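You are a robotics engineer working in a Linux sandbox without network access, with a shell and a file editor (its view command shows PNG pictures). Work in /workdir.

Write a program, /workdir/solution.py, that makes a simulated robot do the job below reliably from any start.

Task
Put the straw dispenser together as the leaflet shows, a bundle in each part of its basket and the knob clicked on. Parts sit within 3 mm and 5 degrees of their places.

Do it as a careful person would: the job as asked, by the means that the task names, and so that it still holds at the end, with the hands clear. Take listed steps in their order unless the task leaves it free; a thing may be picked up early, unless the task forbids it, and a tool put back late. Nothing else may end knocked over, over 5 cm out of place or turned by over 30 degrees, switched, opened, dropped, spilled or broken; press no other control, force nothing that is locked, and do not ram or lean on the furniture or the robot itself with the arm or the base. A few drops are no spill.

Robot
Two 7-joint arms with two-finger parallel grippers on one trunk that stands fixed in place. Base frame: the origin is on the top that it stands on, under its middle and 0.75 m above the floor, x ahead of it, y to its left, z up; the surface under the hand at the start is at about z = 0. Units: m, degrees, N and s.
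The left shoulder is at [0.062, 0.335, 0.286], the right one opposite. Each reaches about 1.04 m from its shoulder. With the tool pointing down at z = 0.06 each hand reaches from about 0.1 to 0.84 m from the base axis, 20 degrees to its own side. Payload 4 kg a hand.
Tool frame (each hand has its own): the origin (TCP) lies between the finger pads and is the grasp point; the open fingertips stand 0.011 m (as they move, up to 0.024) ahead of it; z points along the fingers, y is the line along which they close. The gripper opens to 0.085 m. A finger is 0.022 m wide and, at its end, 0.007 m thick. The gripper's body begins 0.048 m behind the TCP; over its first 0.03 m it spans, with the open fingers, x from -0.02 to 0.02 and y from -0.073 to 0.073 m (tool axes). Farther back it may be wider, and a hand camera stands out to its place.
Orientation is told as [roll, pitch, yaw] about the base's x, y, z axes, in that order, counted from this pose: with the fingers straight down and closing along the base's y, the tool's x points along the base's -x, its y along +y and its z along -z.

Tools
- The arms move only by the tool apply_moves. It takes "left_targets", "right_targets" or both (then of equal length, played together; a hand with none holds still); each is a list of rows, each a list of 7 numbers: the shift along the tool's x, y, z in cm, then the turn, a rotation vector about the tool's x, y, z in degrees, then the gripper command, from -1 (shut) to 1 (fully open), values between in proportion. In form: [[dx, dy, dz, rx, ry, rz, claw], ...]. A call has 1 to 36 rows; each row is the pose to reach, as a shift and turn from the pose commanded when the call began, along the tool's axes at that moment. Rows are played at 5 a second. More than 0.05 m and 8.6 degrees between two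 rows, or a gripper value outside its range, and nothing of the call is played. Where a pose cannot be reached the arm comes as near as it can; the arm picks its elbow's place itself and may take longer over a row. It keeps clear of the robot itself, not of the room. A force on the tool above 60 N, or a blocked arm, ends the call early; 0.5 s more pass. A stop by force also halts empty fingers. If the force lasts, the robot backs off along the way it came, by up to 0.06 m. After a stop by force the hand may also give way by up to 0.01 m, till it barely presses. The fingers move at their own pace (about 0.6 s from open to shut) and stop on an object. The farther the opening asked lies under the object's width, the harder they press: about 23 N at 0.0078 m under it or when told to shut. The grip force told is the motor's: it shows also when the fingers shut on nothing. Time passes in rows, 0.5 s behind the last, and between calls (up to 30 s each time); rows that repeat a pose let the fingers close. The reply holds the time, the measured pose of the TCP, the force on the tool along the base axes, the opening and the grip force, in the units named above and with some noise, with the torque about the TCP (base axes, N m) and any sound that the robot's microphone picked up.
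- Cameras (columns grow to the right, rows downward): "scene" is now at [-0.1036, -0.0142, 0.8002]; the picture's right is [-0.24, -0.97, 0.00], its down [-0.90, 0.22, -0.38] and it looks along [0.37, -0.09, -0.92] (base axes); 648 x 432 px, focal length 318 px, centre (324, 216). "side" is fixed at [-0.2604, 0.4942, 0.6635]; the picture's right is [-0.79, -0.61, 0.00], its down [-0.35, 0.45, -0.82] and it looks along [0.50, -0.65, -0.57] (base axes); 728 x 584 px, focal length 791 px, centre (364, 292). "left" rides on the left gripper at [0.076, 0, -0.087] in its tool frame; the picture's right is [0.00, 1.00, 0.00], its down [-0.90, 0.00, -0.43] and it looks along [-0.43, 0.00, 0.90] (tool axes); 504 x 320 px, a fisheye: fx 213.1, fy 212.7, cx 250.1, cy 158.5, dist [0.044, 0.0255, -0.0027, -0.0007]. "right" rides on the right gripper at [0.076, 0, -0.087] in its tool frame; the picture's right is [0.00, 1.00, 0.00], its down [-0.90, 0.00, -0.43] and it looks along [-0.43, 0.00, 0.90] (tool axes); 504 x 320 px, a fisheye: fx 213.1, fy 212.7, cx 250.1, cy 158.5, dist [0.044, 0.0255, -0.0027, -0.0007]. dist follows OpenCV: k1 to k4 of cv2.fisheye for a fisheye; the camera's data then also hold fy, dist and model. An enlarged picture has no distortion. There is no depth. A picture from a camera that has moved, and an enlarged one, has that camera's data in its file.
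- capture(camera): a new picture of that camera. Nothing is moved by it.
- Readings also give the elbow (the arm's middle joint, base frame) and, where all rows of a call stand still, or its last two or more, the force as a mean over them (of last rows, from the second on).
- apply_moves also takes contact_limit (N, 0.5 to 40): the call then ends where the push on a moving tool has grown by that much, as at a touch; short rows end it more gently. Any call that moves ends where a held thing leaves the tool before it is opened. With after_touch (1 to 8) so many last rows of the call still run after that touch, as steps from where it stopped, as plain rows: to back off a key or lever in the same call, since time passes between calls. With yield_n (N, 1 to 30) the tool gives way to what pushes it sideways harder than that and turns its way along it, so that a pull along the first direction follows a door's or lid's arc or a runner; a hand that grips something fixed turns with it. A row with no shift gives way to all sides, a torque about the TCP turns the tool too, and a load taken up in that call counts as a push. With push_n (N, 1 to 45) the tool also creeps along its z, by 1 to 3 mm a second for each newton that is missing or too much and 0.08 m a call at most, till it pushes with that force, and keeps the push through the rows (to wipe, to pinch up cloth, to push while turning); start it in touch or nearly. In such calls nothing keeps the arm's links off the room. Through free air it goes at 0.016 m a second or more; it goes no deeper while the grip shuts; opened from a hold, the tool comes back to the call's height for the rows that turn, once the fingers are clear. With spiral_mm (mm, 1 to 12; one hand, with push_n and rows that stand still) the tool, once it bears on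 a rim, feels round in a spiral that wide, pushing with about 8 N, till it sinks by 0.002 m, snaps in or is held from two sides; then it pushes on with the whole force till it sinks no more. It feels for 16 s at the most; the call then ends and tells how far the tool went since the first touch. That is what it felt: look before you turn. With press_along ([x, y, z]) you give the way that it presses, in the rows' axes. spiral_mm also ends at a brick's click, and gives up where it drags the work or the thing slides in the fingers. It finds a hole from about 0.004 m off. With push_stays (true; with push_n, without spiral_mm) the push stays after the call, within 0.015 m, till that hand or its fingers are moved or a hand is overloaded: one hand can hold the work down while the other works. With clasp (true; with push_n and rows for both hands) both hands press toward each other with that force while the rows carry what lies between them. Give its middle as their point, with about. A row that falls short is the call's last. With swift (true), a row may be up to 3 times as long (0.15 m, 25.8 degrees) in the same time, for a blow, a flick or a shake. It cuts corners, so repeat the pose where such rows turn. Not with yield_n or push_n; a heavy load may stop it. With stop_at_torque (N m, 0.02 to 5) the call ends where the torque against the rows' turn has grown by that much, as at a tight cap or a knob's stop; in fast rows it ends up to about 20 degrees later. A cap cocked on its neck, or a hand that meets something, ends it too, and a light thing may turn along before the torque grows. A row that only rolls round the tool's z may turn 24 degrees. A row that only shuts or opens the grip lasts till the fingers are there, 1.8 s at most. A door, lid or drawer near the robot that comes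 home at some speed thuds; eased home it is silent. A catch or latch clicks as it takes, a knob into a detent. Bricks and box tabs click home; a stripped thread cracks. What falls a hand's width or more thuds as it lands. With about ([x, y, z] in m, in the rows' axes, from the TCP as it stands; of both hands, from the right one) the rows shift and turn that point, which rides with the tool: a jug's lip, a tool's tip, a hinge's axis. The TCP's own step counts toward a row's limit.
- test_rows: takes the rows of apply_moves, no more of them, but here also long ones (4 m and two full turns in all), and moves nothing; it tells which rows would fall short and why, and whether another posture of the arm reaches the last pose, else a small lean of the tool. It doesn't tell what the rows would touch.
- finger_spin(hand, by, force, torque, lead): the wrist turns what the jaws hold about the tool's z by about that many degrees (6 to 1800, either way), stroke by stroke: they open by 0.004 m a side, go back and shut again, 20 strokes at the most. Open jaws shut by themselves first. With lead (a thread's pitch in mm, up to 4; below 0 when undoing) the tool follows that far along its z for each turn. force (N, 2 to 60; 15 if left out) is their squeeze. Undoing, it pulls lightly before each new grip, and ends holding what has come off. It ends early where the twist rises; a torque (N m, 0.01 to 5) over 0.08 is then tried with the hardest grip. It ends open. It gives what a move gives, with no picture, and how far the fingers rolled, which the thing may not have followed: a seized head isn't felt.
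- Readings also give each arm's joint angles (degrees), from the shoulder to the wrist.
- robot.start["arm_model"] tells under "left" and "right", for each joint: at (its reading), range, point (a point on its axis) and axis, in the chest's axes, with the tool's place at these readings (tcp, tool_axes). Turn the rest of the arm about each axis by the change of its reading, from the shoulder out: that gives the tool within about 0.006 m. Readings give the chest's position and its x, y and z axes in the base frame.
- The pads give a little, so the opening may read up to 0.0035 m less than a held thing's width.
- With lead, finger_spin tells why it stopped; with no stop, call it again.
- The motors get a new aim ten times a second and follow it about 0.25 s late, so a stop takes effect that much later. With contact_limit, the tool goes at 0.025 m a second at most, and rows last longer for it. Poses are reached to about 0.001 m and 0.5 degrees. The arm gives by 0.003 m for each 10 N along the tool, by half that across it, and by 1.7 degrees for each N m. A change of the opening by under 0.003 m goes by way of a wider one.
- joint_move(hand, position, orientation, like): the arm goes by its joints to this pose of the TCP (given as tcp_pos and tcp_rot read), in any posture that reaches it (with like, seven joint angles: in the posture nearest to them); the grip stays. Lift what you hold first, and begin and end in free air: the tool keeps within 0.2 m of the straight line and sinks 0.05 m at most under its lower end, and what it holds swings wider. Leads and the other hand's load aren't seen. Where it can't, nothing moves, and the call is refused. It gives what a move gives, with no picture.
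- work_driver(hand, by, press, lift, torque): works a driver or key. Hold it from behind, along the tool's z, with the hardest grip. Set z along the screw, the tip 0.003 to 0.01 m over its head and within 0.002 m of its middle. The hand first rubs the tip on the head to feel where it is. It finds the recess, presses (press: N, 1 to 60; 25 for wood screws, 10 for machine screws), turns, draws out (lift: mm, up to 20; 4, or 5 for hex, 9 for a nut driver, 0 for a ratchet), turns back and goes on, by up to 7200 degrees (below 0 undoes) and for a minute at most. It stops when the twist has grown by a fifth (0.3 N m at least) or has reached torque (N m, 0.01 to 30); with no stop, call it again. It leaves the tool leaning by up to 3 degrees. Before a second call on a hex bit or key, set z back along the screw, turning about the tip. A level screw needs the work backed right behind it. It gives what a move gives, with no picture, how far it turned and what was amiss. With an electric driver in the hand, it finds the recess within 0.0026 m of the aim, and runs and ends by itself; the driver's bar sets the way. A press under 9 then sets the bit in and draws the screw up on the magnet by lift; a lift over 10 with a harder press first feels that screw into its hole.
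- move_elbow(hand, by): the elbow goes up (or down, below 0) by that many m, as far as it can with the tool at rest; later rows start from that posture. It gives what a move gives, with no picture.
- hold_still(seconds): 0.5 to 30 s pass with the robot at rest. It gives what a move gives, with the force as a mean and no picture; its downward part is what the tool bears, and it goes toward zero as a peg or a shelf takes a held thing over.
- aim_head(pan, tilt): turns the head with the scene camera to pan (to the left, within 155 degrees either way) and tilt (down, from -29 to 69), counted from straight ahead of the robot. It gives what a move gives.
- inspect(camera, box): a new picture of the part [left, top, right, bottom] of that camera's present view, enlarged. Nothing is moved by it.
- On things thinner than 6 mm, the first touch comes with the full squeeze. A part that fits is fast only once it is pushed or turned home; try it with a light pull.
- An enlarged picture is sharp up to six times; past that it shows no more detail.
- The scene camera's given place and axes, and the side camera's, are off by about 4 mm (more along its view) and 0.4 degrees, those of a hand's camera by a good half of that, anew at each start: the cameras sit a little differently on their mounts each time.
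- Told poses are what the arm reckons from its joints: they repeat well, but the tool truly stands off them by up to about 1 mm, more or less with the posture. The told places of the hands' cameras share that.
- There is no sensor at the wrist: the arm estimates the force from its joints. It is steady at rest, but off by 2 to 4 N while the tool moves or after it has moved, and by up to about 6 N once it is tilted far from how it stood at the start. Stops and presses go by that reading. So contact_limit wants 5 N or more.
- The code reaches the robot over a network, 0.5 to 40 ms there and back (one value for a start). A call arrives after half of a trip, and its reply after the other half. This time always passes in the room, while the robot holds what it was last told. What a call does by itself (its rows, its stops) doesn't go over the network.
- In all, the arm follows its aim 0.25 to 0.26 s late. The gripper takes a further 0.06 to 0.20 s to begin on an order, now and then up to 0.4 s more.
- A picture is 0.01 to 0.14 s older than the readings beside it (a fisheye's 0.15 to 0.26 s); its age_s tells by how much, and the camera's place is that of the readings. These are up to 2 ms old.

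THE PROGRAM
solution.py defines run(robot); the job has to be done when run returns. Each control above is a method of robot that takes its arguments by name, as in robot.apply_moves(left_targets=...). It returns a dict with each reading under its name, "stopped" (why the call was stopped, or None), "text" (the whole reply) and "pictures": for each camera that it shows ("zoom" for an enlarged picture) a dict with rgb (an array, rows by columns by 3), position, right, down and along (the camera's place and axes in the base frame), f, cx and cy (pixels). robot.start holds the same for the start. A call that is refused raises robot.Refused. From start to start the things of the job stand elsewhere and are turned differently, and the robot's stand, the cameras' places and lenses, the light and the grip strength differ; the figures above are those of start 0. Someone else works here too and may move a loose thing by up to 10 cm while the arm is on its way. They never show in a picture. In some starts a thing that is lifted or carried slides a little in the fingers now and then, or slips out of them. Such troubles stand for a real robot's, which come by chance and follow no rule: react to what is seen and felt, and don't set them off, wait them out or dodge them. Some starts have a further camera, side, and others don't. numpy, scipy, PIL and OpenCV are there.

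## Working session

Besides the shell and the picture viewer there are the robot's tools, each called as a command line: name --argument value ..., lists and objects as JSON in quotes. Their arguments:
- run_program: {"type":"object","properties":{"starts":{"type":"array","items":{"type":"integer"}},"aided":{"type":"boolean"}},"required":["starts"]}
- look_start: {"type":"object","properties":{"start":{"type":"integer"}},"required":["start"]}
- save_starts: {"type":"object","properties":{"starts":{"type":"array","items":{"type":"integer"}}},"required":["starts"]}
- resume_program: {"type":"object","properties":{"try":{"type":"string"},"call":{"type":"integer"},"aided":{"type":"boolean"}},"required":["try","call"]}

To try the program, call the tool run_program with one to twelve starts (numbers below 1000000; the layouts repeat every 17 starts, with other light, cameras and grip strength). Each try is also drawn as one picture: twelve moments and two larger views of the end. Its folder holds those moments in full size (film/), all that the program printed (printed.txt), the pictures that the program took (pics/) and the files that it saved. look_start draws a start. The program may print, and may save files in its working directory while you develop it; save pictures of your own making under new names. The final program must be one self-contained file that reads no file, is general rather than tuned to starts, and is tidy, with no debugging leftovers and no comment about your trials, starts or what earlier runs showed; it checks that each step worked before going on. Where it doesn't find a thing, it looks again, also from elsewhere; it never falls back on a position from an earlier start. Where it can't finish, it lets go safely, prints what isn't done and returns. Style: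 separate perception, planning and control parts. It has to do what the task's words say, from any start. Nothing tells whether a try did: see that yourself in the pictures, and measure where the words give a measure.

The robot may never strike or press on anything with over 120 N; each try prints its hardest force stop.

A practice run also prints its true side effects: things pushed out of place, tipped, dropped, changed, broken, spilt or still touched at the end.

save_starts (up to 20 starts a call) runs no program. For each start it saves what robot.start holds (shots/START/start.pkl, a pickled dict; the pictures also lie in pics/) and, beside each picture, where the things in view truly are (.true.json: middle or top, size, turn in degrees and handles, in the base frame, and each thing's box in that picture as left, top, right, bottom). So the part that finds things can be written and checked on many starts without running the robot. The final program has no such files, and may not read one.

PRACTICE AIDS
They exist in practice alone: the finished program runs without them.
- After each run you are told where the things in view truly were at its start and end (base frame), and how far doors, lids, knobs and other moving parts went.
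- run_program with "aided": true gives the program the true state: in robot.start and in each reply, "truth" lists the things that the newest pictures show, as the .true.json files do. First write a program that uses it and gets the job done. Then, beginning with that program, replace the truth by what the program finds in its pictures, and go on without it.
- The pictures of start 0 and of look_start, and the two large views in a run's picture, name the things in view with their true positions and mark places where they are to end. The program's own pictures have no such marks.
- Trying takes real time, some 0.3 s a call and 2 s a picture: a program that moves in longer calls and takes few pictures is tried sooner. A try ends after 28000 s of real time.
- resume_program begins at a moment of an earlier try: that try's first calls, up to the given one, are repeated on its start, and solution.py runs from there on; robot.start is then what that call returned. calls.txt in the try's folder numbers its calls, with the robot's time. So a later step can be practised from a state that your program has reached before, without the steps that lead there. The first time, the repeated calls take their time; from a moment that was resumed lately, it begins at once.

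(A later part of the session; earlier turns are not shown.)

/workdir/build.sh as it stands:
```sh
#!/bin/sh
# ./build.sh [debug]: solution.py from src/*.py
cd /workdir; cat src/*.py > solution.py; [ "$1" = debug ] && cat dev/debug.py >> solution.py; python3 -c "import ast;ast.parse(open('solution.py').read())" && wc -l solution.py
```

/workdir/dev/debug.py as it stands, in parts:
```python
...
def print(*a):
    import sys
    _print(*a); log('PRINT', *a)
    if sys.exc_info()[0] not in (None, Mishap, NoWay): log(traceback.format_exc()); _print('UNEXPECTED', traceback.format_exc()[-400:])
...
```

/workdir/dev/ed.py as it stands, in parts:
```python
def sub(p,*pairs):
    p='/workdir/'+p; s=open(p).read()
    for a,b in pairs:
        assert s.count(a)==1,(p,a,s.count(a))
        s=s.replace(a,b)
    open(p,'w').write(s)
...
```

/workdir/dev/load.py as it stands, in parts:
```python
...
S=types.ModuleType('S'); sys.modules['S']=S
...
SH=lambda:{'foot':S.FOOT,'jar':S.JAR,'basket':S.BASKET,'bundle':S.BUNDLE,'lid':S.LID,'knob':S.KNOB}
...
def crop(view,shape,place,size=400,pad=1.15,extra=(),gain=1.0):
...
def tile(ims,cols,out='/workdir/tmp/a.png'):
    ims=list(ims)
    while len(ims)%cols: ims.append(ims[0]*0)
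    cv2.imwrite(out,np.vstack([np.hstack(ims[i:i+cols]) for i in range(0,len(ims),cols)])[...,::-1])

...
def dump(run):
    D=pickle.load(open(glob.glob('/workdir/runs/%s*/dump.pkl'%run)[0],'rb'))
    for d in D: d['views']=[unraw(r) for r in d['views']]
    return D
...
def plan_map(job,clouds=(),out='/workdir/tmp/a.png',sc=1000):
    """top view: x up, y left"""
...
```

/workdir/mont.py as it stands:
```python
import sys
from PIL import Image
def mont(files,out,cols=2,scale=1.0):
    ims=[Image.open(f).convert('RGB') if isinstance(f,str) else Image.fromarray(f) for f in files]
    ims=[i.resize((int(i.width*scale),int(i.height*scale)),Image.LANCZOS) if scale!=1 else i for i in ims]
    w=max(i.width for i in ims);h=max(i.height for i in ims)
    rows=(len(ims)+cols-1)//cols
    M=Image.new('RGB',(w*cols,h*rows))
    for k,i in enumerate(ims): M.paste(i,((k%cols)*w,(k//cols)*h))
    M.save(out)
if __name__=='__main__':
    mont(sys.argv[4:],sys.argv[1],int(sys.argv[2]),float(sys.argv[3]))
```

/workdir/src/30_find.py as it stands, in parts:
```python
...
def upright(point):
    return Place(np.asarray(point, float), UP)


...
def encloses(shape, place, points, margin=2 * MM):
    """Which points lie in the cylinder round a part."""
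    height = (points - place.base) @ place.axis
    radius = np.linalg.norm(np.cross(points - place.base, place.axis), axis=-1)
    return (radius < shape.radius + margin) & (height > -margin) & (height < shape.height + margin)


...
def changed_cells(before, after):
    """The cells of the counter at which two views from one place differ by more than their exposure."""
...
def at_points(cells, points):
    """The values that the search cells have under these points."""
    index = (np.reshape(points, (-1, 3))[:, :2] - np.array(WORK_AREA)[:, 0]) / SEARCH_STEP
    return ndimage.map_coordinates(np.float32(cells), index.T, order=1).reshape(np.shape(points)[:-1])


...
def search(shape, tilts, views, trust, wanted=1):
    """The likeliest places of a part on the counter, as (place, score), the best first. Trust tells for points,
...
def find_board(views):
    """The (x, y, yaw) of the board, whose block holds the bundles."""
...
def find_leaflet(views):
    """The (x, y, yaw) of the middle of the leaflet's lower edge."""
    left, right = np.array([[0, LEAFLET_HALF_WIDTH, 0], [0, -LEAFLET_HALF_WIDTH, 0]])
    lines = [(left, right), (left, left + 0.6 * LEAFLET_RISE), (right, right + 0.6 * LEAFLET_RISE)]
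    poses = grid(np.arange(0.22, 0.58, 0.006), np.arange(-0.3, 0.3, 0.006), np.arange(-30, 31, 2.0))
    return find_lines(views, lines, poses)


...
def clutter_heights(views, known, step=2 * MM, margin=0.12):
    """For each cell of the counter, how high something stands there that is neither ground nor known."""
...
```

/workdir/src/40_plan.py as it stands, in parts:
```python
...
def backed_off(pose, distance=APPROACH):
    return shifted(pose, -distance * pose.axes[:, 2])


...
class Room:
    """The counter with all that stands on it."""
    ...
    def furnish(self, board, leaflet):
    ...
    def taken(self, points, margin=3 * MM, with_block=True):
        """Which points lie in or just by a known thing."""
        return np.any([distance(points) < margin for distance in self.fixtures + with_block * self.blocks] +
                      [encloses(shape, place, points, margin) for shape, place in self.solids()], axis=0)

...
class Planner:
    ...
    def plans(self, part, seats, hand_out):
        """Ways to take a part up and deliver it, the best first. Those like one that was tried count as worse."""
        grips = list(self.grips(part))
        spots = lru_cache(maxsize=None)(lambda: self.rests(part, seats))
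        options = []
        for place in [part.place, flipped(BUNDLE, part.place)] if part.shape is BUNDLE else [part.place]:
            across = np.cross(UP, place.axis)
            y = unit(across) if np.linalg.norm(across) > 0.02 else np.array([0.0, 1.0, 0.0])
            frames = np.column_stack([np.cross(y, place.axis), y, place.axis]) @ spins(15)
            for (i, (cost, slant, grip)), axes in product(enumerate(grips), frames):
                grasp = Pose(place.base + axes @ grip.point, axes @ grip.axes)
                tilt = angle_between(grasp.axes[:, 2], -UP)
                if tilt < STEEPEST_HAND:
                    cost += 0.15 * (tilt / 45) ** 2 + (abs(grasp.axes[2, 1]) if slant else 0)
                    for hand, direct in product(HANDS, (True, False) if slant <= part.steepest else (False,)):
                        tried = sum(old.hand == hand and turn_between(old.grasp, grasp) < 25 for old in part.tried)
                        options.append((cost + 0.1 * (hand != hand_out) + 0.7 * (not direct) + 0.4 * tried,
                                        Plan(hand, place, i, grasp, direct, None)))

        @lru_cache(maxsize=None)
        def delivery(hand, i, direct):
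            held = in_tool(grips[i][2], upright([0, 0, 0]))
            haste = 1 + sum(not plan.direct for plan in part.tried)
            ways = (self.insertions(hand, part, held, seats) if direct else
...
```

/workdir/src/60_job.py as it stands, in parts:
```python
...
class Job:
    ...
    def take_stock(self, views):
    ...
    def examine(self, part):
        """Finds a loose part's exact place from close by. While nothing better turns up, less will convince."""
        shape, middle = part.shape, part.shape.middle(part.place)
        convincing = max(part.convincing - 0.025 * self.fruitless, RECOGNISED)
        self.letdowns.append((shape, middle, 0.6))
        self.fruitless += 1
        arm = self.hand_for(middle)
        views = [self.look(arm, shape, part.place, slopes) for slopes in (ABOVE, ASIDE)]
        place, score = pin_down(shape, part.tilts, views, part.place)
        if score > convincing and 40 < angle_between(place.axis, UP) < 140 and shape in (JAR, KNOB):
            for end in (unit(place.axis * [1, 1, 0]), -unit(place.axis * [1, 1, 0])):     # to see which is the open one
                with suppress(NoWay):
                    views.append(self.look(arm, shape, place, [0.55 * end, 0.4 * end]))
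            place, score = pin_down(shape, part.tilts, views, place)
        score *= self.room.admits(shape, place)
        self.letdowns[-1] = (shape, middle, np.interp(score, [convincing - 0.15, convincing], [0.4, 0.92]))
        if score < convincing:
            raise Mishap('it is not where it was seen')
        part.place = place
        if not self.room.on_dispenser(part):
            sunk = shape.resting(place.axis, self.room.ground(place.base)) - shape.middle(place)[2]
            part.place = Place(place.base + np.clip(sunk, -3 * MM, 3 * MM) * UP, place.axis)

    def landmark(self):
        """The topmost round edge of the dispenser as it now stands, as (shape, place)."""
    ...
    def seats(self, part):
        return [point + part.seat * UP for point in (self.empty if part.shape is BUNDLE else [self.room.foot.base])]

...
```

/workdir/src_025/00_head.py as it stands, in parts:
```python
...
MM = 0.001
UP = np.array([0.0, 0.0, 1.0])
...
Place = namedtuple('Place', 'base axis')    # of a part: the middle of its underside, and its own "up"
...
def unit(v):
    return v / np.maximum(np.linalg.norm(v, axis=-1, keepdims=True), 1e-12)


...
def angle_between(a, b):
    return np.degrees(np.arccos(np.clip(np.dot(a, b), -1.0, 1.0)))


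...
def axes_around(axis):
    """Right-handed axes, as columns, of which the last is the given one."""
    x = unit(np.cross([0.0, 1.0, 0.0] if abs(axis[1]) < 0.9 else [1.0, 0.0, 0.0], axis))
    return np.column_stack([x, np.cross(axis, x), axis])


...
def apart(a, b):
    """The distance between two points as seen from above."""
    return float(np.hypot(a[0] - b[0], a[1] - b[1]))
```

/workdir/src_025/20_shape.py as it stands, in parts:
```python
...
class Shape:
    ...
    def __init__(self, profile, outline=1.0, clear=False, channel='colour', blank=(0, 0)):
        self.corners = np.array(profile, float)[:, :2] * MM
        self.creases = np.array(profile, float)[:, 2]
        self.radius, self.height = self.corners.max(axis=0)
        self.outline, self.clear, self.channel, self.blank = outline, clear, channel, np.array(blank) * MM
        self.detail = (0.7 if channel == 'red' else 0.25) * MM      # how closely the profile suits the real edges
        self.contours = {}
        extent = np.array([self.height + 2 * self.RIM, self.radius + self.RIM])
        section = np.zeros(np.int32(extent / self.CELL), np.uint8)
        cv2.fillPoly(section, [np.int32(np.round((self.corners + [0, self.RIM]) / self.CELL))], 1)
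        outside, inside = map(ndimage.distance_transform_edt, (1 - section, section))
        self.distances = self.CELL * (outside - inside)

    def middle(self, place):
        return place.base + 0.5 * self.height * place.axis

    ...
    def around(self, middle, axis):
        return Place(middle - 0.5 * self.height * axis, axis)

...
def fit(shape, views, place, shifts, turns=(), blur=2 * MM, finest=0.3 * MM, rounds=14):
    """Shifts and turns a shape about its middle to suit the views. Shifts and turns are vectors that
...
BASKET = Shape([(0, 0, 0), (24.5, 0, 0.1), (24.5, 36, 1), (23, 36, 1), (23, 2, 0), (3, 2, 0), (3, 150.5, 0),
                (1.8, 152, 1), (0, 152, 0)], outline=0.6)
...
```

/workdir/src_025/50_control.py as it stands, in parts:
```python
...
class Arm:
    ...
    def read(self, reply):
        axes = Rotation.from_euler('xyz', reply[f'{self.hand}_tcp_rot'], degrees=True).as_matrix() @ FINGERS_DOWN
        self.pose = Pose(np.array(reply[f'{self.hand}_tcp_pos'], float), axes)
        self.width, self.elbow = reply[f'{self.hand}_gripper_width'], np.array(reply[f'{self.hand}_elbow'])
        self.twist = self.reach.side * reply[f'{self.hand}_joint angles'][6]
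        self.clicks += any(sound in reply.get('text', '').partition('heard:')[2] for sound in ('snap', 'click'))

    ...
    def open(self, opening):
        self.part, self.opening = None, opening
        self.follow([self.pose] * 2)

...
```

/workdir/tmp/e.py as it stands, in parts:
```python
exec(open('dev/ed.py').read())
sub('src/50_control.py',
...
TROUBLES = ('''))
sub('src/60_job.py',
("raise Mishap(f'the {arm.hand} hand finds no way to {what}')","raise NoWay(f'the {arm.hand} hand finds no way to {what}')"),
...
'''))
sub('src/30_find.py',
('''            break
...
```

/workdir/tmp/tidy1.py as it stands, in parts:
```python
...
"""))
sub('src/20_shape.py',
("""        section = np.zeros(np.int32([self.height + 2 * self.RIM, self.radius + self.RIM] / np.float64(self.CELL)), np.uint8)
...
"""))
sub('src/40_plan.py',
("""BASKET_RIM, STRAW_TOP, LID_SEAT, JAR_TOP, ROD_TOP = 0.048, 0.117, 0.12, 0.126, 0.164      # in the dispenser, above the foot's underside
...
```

```bash
cd /workdir && grep -E "survey (knob|basket)|PRINT|pin |plan " runs/026_start2040/log.txt | cut -c1-130 | tail -42; cat > tmp/t43.py <<'EOF'
exec(open('dev/load.py').read())
D=dump('026_start2040'); ims=[]
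P=[d for d in D if d['tag']=='pin' and d['shape']=='basket' and d['score']>0.45 and d['call']>190]
for v in P[0]['views']: ims.append(crop(v,S.BASKET,S.Place(*P[0]['place']),size=480,pad=1.2))
P=[d for d in D if d['tag']=='pick' and d['call']>190]
ims.append(crop(P[0]['views'][0],S.BASKET,S.Place(*P[0]['place']),size=480,pad=1.2))
tile(ims,3)
EOF
python3 tmp/t43.py; cat tmp/t33.py
```

```text
 484 257 115 1012 pin basket [260.8 -15.8 33.4] tilt 87.9 (err [0.8 0.2 -0.6] tilt 88) 0.50 2
 484 258 126 1033 plan basket right staged tilt 43 twist -18 slant 45 cost 0.00 to [303.5 323.9 127.0]
 517 270 126 1068 PRINT basket: the fingers closed to 23 mm, which is not its width.
 559 298 215 1223 survey basket [259.3 -15.3 33.9] tilt 88.0 (err [-0.7 0.7 -0.1] tilt 88) 0.39
 559 298 216 1223 survey knob [235.8 467.6 9.8] tilt 17.1 (err [-15.2 438.6 -10.2] tilt 0) 0.24
 593 304 216 1269 pin basket [325.8 -220.6 89.4] tilt 0.0 (err [65.8 -204.6 55.4] tilt 88) 0.35 2
 598 310 217 1280 pin basket [261.1 -16.3 33.5] tilt 88.1 (err [1.1 -0.3 -0.5] tilt 88) 0.46 2
 598 311 227 1301 plan basket right staged tilt 13 twist -27 slant 75 cost 0.00 to [151.4 210.0 126.6]
 633 326 227 1340 PRINT basket: the fingers closed to 23 mm, which is not its width.
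 682 357 318 1507 survey basket [259.4 -15.7 32.7] tilt 88.5 (err [-0.6 0.3 -1.3] tilt 88) 0.42
 682 357 318 1507 survey knob [274.6 460.3 20.2] tilt 125.8 (err [24.6 431.3 0.2] tilt 0) 0.25
 716 363 319 1549 pin basket [325.6 -219.0 78.3] tilt 0.0 (err [65.6 -203.0 44.3] tilt 88) 0.26 2
 721 369 319 1559 pin basket [260.8 -16.0 33.3] tilt 88.0 (err [0.8 -0.0 -0.7] tilt 88) 0.50 2
 738 372 329 1592 plan basket left staged tilt 31 twist 145 slant 60 cost 0.00 to [221.2 -113.5 127.5]
 763 386 329 1634 PRINT basket: the fingers closed to 24 mm, which is not its width.
 820 418 351 1746 survey basket [440.1 -242.6 92.6] tilt 44.5 (err [180.1 -226.6 58.6] tilt 88) 0.39
 820 418 352 1746 survey knob [246.0 27.6 20.8] tilt 11.3 (err [-1.0 0.6 0.8] tilt 0) 0.39
 846 425 352 1785 pin basket [325.9 -219.8 98.6] tilt 0.0 (err [65.9 -203.8 64.6] tilt 88) 0.31 2
 851 431 353 1795 pin basket [447.2 -246.3 108.9] tilt 24.6 (err [187.2 -230.3 74.9] tilt 88) 0.26 2
 851 431 353 1795 PRINT basket: it is not where it was seen.
 888 459 431 1931 survey basket [436.7 -277.1 13.4] tilt 100.5 (err [176.7 -261.1 -20.6] tilt 88) 0.28
 888 459 431 1932 survey knob [235.8 467.7 9.9] tilt 17.6 (err [-11.2 440.7 -10.1] tilt 0) 0.25
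 922 465 432 1976 pin basket [325.4 -221.0 88.6] tilt 0.0 (err [65.4 -205.0 54.6] tilt 88) 0.32 2
 927 471 433 1986 pin basket [437.2 -278.5 9.2] tilt 91.9 (err [177.2 -262.5 -24.8] tilt 88) 0.21 2
 927 471 433 1986 PRINT basket: it is not where it was seen.
 968 499 524 2144 survey basket [259.5 -15.9 32.5] tilt 88.5 (err [-0.5 0.1 -1.5] tilt 88) 0.39
 968 499 524 2145 survey knob [268.0 459.7 20.2] tilt 125.7 (err [21.0 432.7 0.2] tilt 0) 0.25
1003 505 525 2186 pin basket [325.9 -218.7 94.5] tilt 0.0 (err [65.9 -202.7 60.5] tilt 88) 0.31 2
1011 512 525 2199 pin basket [260.2 -15.4 33.5] tilt 87.4 (err [0.2 0.6 -0.5] tilt 88) 0.54 2
1011 513 535 2222 plan basket right staged tilt 31 twist 142 slant 60 cost 0.00 to [210.0 -257.1 127.5]
1046 526 536 2262 PRINT basket: the fingers closed to 24 mm, which is not its width.
1104 559 624 2438 survey basket [440.4 -241.9 91.5] tilt 42.3 (err [180.4 -225.9 57.5] tilt 88) 0.35
1104 559 624 2438 survey knob [246.2 27.3 20.6] tilt 115.0 (err [-1.8 0.3 0.6] tilt 0) 0.37
1140 566 625 2489 pin basket [325.1 -217.5 87.1] tilt 0.0 (err [65.1 -201.5 53.1] tilt 88) 0.31 2
1145 572 625 2497 pin basket [444.7 -248.6 100.0] tilt 33.0 (err [184.7 -232.6 66.0] tilt 88) 0.25 2
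1145 572 625 2497 PRINT basket: it is not where it was seen.
1181 598 697 2625 survey basket [303.5 -205.9 169.7] tilt 29.2 (err [43.5 -189.9 135.7] tilt 88) 0.29
1181 598 697 2625 survey knob [236.0 468.0 9.2] tilt 17.2 (err [-12.0 441.0 -10.8] tilt 0) 0.25
1219 605 698 2678 pin basket [325.9 -219.1 86.3] tilt 0.0 (err [65.9 -203.1 52.3] tilt 88) 0.32 2
1224 611 698 2687 pin basket [310.1 -206.4 172.7] tilt 21.4 (err [50.1 -190.4 138.7] tilt 88) 0.30 2
1224 611 698 2687 PRINT basket: it is not where it was seen.
1229 613 698 2695 PRINT Not done: basket, bundle 1, bundle 2, bundle 3, lid, knob.
exec(open('dev/load.py').read())
import json,resource
rss=lambda:resource.getrusage(resource.RUSAGE_SELF).ru_maxrss//1024
def pic(f):
    d=json.load(open(f)); d['rgb']=cv2.imread(f[:-4]+'png')[...,::-1].copy(); return d
F=sorted(glob.glob('runs/%s/pics/*zoom.json'%sys.argv[1]))[:14]; P=[pic(f) for f in F]
print('loaded',rss(),len(P),list(P[0]))
V=[S.View('scene',S.stitch(P[:4]))]+[S.View('left' if i<5 else 'right',p) for i,p in enumerate(P[4:])]
print('stitched',rss(),V[0].rgb.shape); t=time.process_time()
S.calibrate(V); print('calibrated',rss(),time.process_time()-t)
job=S.Job(types.SimpleNamespace(start=pickle.load(open('/workdir/shots/0/start.pkl','rb')))); job.first_sight=V[0]
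for n in ('find_board','find_leaflet','search','clutter_heights','changed_cells'):
    def wrap(f,n=n):
        def g(*a,**k):
            r=f(*a,**k); print(n,rss(),'%.1f'%(time.process_time()-t)); return r
        return g
    setattr(S,n,wrap(getattr(S,n)))
job.take_stock(V)
for p in job.parts: print(p.name,p.shape.middle(p.place)*1000)
```

View /workdir/tmp/a.png

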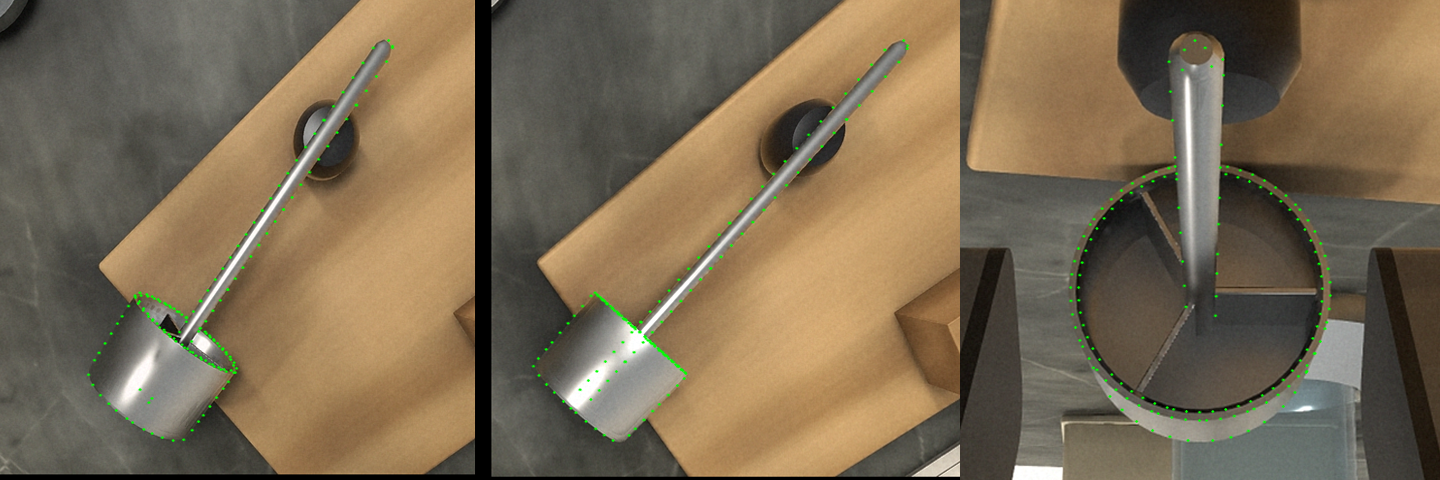

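```bash
cd /workdir && cat > tmp/t44.py <<'EOF'
exec(open('dev/load.py').read())
D=[d for d in dump('026_start2040') if d['tag']=='survey']; print([d['call'] for d in D])
first=D[0]['views'][0]
for d in D[1:]:
    V=d['views']; ch=S.changed_cells(first,V[0])
    T=[t for t in d['truth'] if t['name'].endswith('basket')][0]
    room=S.Room([]); room.furnish(S.find_board(V),S.find_leaflet(V))
    P=np.array([T['centre'],[0.44,-0.2426,0.0926],[0.4367,-0.2771,0.0134]])
    place=S.BASKET.around(np.array([0.2599,-0.0157,0.0337]),S.unit(np.array([-0.21,0.977,0.04])))
    place,sc=S.fit(S.BASKET,V,place,np.diag([2,2,2])*S.MM,3*S.axes_around(place.axis).T[:2],blur=2.5*S.MM,finest=0.8*S.MM,rounds=8)
    found=S.search(S.BASKET,(11,80,95),V,lambda p:1.0*~room.taken(p),3)
    print(d['call'],'changed',S.at_points(ch,P),'true score %.2f'%sc,'leaflet gap',room.fixtures[-2](P)*1000,[((S.BASKET.middle(p)*1000).round(),round(s,2)) for p,s in found],flush=True)
EOF
time python3 tmp/t44.py
```

```text
[42, 188, 245, 298, 357, 418, 459, 499, 559, 598]
188 changed [1. 1. 1.] true score 0.42 leaflet gap [165.63  49.57   7.61] [(array([260., -16.,  32.]), np.float64(0.42)), (array([421., -72.,  17.]), np.float64(0.26)), (array([429., 118.,  39.]), np.float64(0.23))]
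245 changed [1. 1. 1.] true score 0.42 leaflet gap [166.5   50.36   8.41] [(array([260., -15.,  35.]), np.float64(0.42)), (array([ 534., -445.,   30.]), np.float64(0.27)), (array([267., 465.,  27.]), np.float64(0.27))]
298 changed [1. 1. 1.] true score 0.39 leaflet gap [164.69  48.75   6.79] [(array([259., -15.,  34.]), np.float64(0.39)), (array([ 455., -470.,   48.]), np.float64(0.29)), (array([ -62., -445.,   26.]), np.float64(0.28))]
357 changed [1. 1. 1.] true score 0.42 leaflet gap [165.42  49.42   7.47] [(array([259., -16.,  33.]), np.float64(0.42)), (array([422., -70.,  24.]), np.float64(0.26)), (array([429., 103.,  38.]), np.float64(0.25))]
418 changed [1. 1. 1.] true score 0.42 leaflet gap [166.41  50.34   8.4 ] [(array([260., -15.,  35.]), np.float64(0.42)), (array([-71., 463.,  58.]), np.float64(0.31)), (array([267., 464.,  28.]), np.float64(0.26))]
459 changed [1. 1. 1.] true score 0.35 leaflet gap [164.83  49.14   7.21] [(array([260., -15.,  35.]), np.float64(0.35)), (array([ 456., -471.,   47.]), np.float64(0.29)), (array([334., 166.,  38.]), np.float64(0.29))]
499 changed [1. 1. 1.] true score 0.39 leaflet gap [165.42  49.34   7.37] [(array([259., -16.,  32.]), np.float64(0.39)), (array([ 523., -438.,   45.]), np.float64(0.27)), (array([422., -71.,  23.]), np.float64(0.27))]
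559 changed [1. 1. 1.] true score 0.41 leaflet gap [166.36  50.24   8.29] [(array([260., -15.,  35.]), np.float64(0.41)), (array([ 325., -412.,   25.]), np.float64(0.27)), (array([ 535., -445.,   28.]), np.float64(0.26))]
Still running in the background as job /tmp/bash_jobs.1000/8dec9bb83313 (pid 29333).
```

```bash
cd /workdir && kill -- -$(cat /tmp/bash_jobs.1000/8dec9bb83313/pid) 2>/dev/null; python3 - <<'EOF'
exec(open('dev/ed.py').read())
sub('src/20_shape.py',
("""        self.distances = self.CELL * (outside - inside)
""","""        self.distances = self.CELL * (outside - inside)
        self.girths = self.CELL * (section * np.arange(section.shape[1]))[section.any(axis=1)].max(axis=1)
"""))
sub('src/30_find.py',
('''    """Which points lie in the cylinder round a part."""
''','''    """Which points lie within a part's outline, its hollows included."""
'''),
("""    return (radius < shape.radius + margin) & (height > -margin) & (height < shape.height + margin)
""","""    girth = np.interp(height, np.linspace(0, shape.height, len(shape.girths)), shape.girths)
    return (radius < girth + margin) & (height > -margin) & (height < shape.height + margin)
"""))
sub('src/40_plan.py',
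("""                    cost += 0.15 * (tilt / 45) ** 2 + (abs(grasp.axes[2, 1]) if slant else 0)
""","""                    cost += 0.15 * (tilt / 45) ** 2 + (abs(grasp.axes[2, 1]) if slant else 0)
                    cost += 0.25 * sum(apart(fingertips(old.grasp), fingertips(grasp)) < 0.018 for old in part.tried)
"""),
("""        grips = list(self.grips(part))
""","""        def fingertips(grasp):
            return backed_off(grasp, -0.018).point

        grips = list(self.grips(part))
"""))
sub('src/60_job.py',
("""np.interp(score, [convincing - 0.15, convincing], [0.4, 0.92]))""","""np.interp(score - convincing, [-0.15, 0, 0.1], [0.4, 0.9, 1]))"""),
("""            part.place = Place(place.base + np.clip(sunk, -3 * MM, 3 * MM) * UP, place.axis)
""","""            part.place = Place(place.base + np.clip(sunk, -3 * MM, 3 * MM) * UP, place.axis)
            part.left_at = None if part.left_at is None else shape.middle(place)
"""))
EOF
cat > tmp/t45.py <<'EOF'
exec(open('dev/load.py').read())
for n,sh in SH().items(): print(n,sh.girths[::len(sh.girths)//12]*1000)
A=dump('026_start2040'); D=[d for d in A if d['tag']=='survey']
job=S.Job(types.SimpleNamespace(start=pickle.load(open('/workdir/shots/0/start.pkl','rb'))))
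job.first_sight=D[0]['views'][0]; job.room.foot=S.upright([0.325,-0.219,0]); job.parts[0].seated=True; job.parts[1].left_at=np.array([0.3265,-0.218,0.29])
job.take_stock(D[1]['views'])
for p in job.parts: print(p.name,p.place and p.shape.middle(p.place)*1000)
job.H=S.clutter_heights(D[1]['views'],S.partial(job.room.taken,margin=0.012)); plan_map(job)
b=job.parts[1]; b.place=S.Place(*[d for d in A if d['tag']=='pin' and d['call']==200][0]['place'])
for knob in (job.parts[6].place,None):
    job.parts[6].place=knob; b.tried=[]
    for k in range(3):
        t=time.time(); pl=next(job.planner.plans(b,job.seats(b),'right'),None); b.tried.append(pl)
        print(pl.hand,pl.direct,pl.grasp.point*1000,'tilt %.0f'%S.angle_between(pl.grasp.axes[:,2],-S.UP),'height %.0f'%(1000*(S.backed_off(pl.grasp,-0.018).point-b.place.base)@b.place.axis),'%.1fs'%(time.time()-t))
EOF
time python3 tmp/t45.py
```

```text
foot [50.   50.   50.   50.   50.   49.   46.5  44.25 41.75 39.25 36.75 34.5  32.  ]
jar [28. 28. 28. 28. 28. 28. 28. 28. 28. 28. 28. 28. 28.]
basket [24.5 24.5 24.5  3.   3.   3.   3.   3.   3.   3.   3.   3.   3. ]
bundle [8. 8. 8. 8. 8. 8. 8. 8. 8. 8. 8. 8. 8.]
lid [24.5  24.5  24.5  24.5  28.   28.   28.   28.   28.   25.   21.75 18.5   9.  ]
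knob [ 8.75 10.25 11.5  12.   12.   12.   12.   12.   12.   12.   11.25 10.5   9.5   1.5 ]
jar [ 325.57 -219.25   67.  ]
basket [259.58 -15.8   32.43]
bundle 1 [358.34 113.5   57.89]
bundle 2 [357.88 166.05  58.03]
bundle 3 [358.19  61.32  57.94]
lid [120.43 -31.47  11.07]
knob [253.84  30.48  11.52]
right False [255.39   4.47  41.65] tilt 43 height 84 3.5s
right False [260.88 -19.89  40.59] tilt 43 height 59 5.2s
left False [264.11 -18.95  46.07] tilt 31 height 63 9.0s
right False [248.79  33.71  42.93] tilt 43 height 114 4.7s
right False [255.39   4.47  41.65] tilt 43 height 84 7.8s
left False [264.11 -18.95  46.07] tilt 31 height 63 8.9s
real	1m3.613s
user	1m4.822s
sys	0m0.671s
```

View /workdir/tmp/a.png

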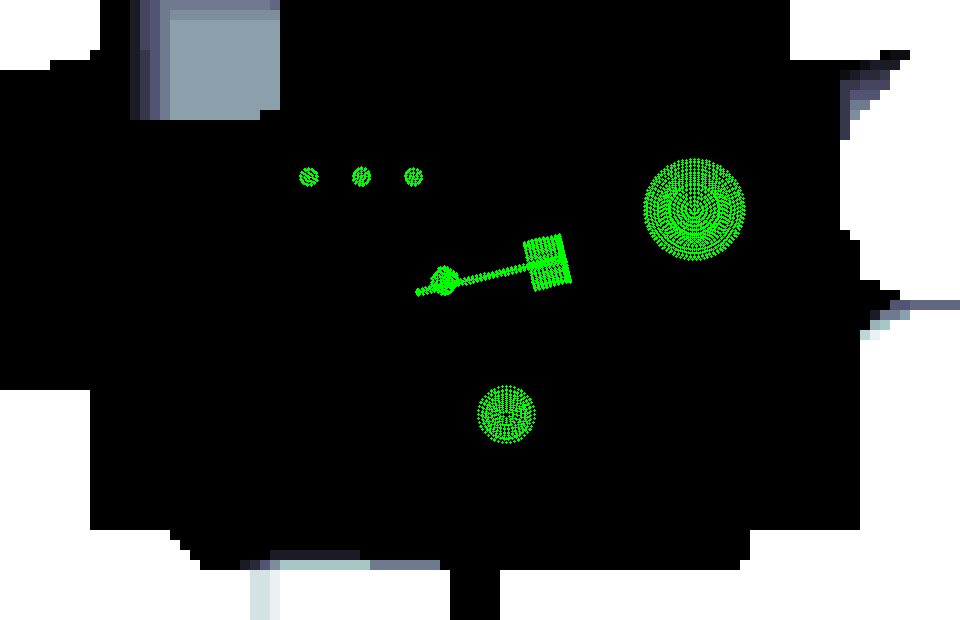

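```bash
cd /workdir && python3 dev/unused.py; awk 'length>120{print FILENAME": "FNR}' src/*.py; ./build.sh; tail -4 solution.py; cp -r src src_027; free -m | head -2; du -sh runs; df -h /workdir | tail -1
```

```text
2017 solution.py


def run(robot):
    Job(robot).run()
               total        used        free      shared  buff/cache   available
Mem:            3984         352        3394          13         471        3632
4.9G	runs
/dev/vda        252G  6.7G   75G   9% /
```

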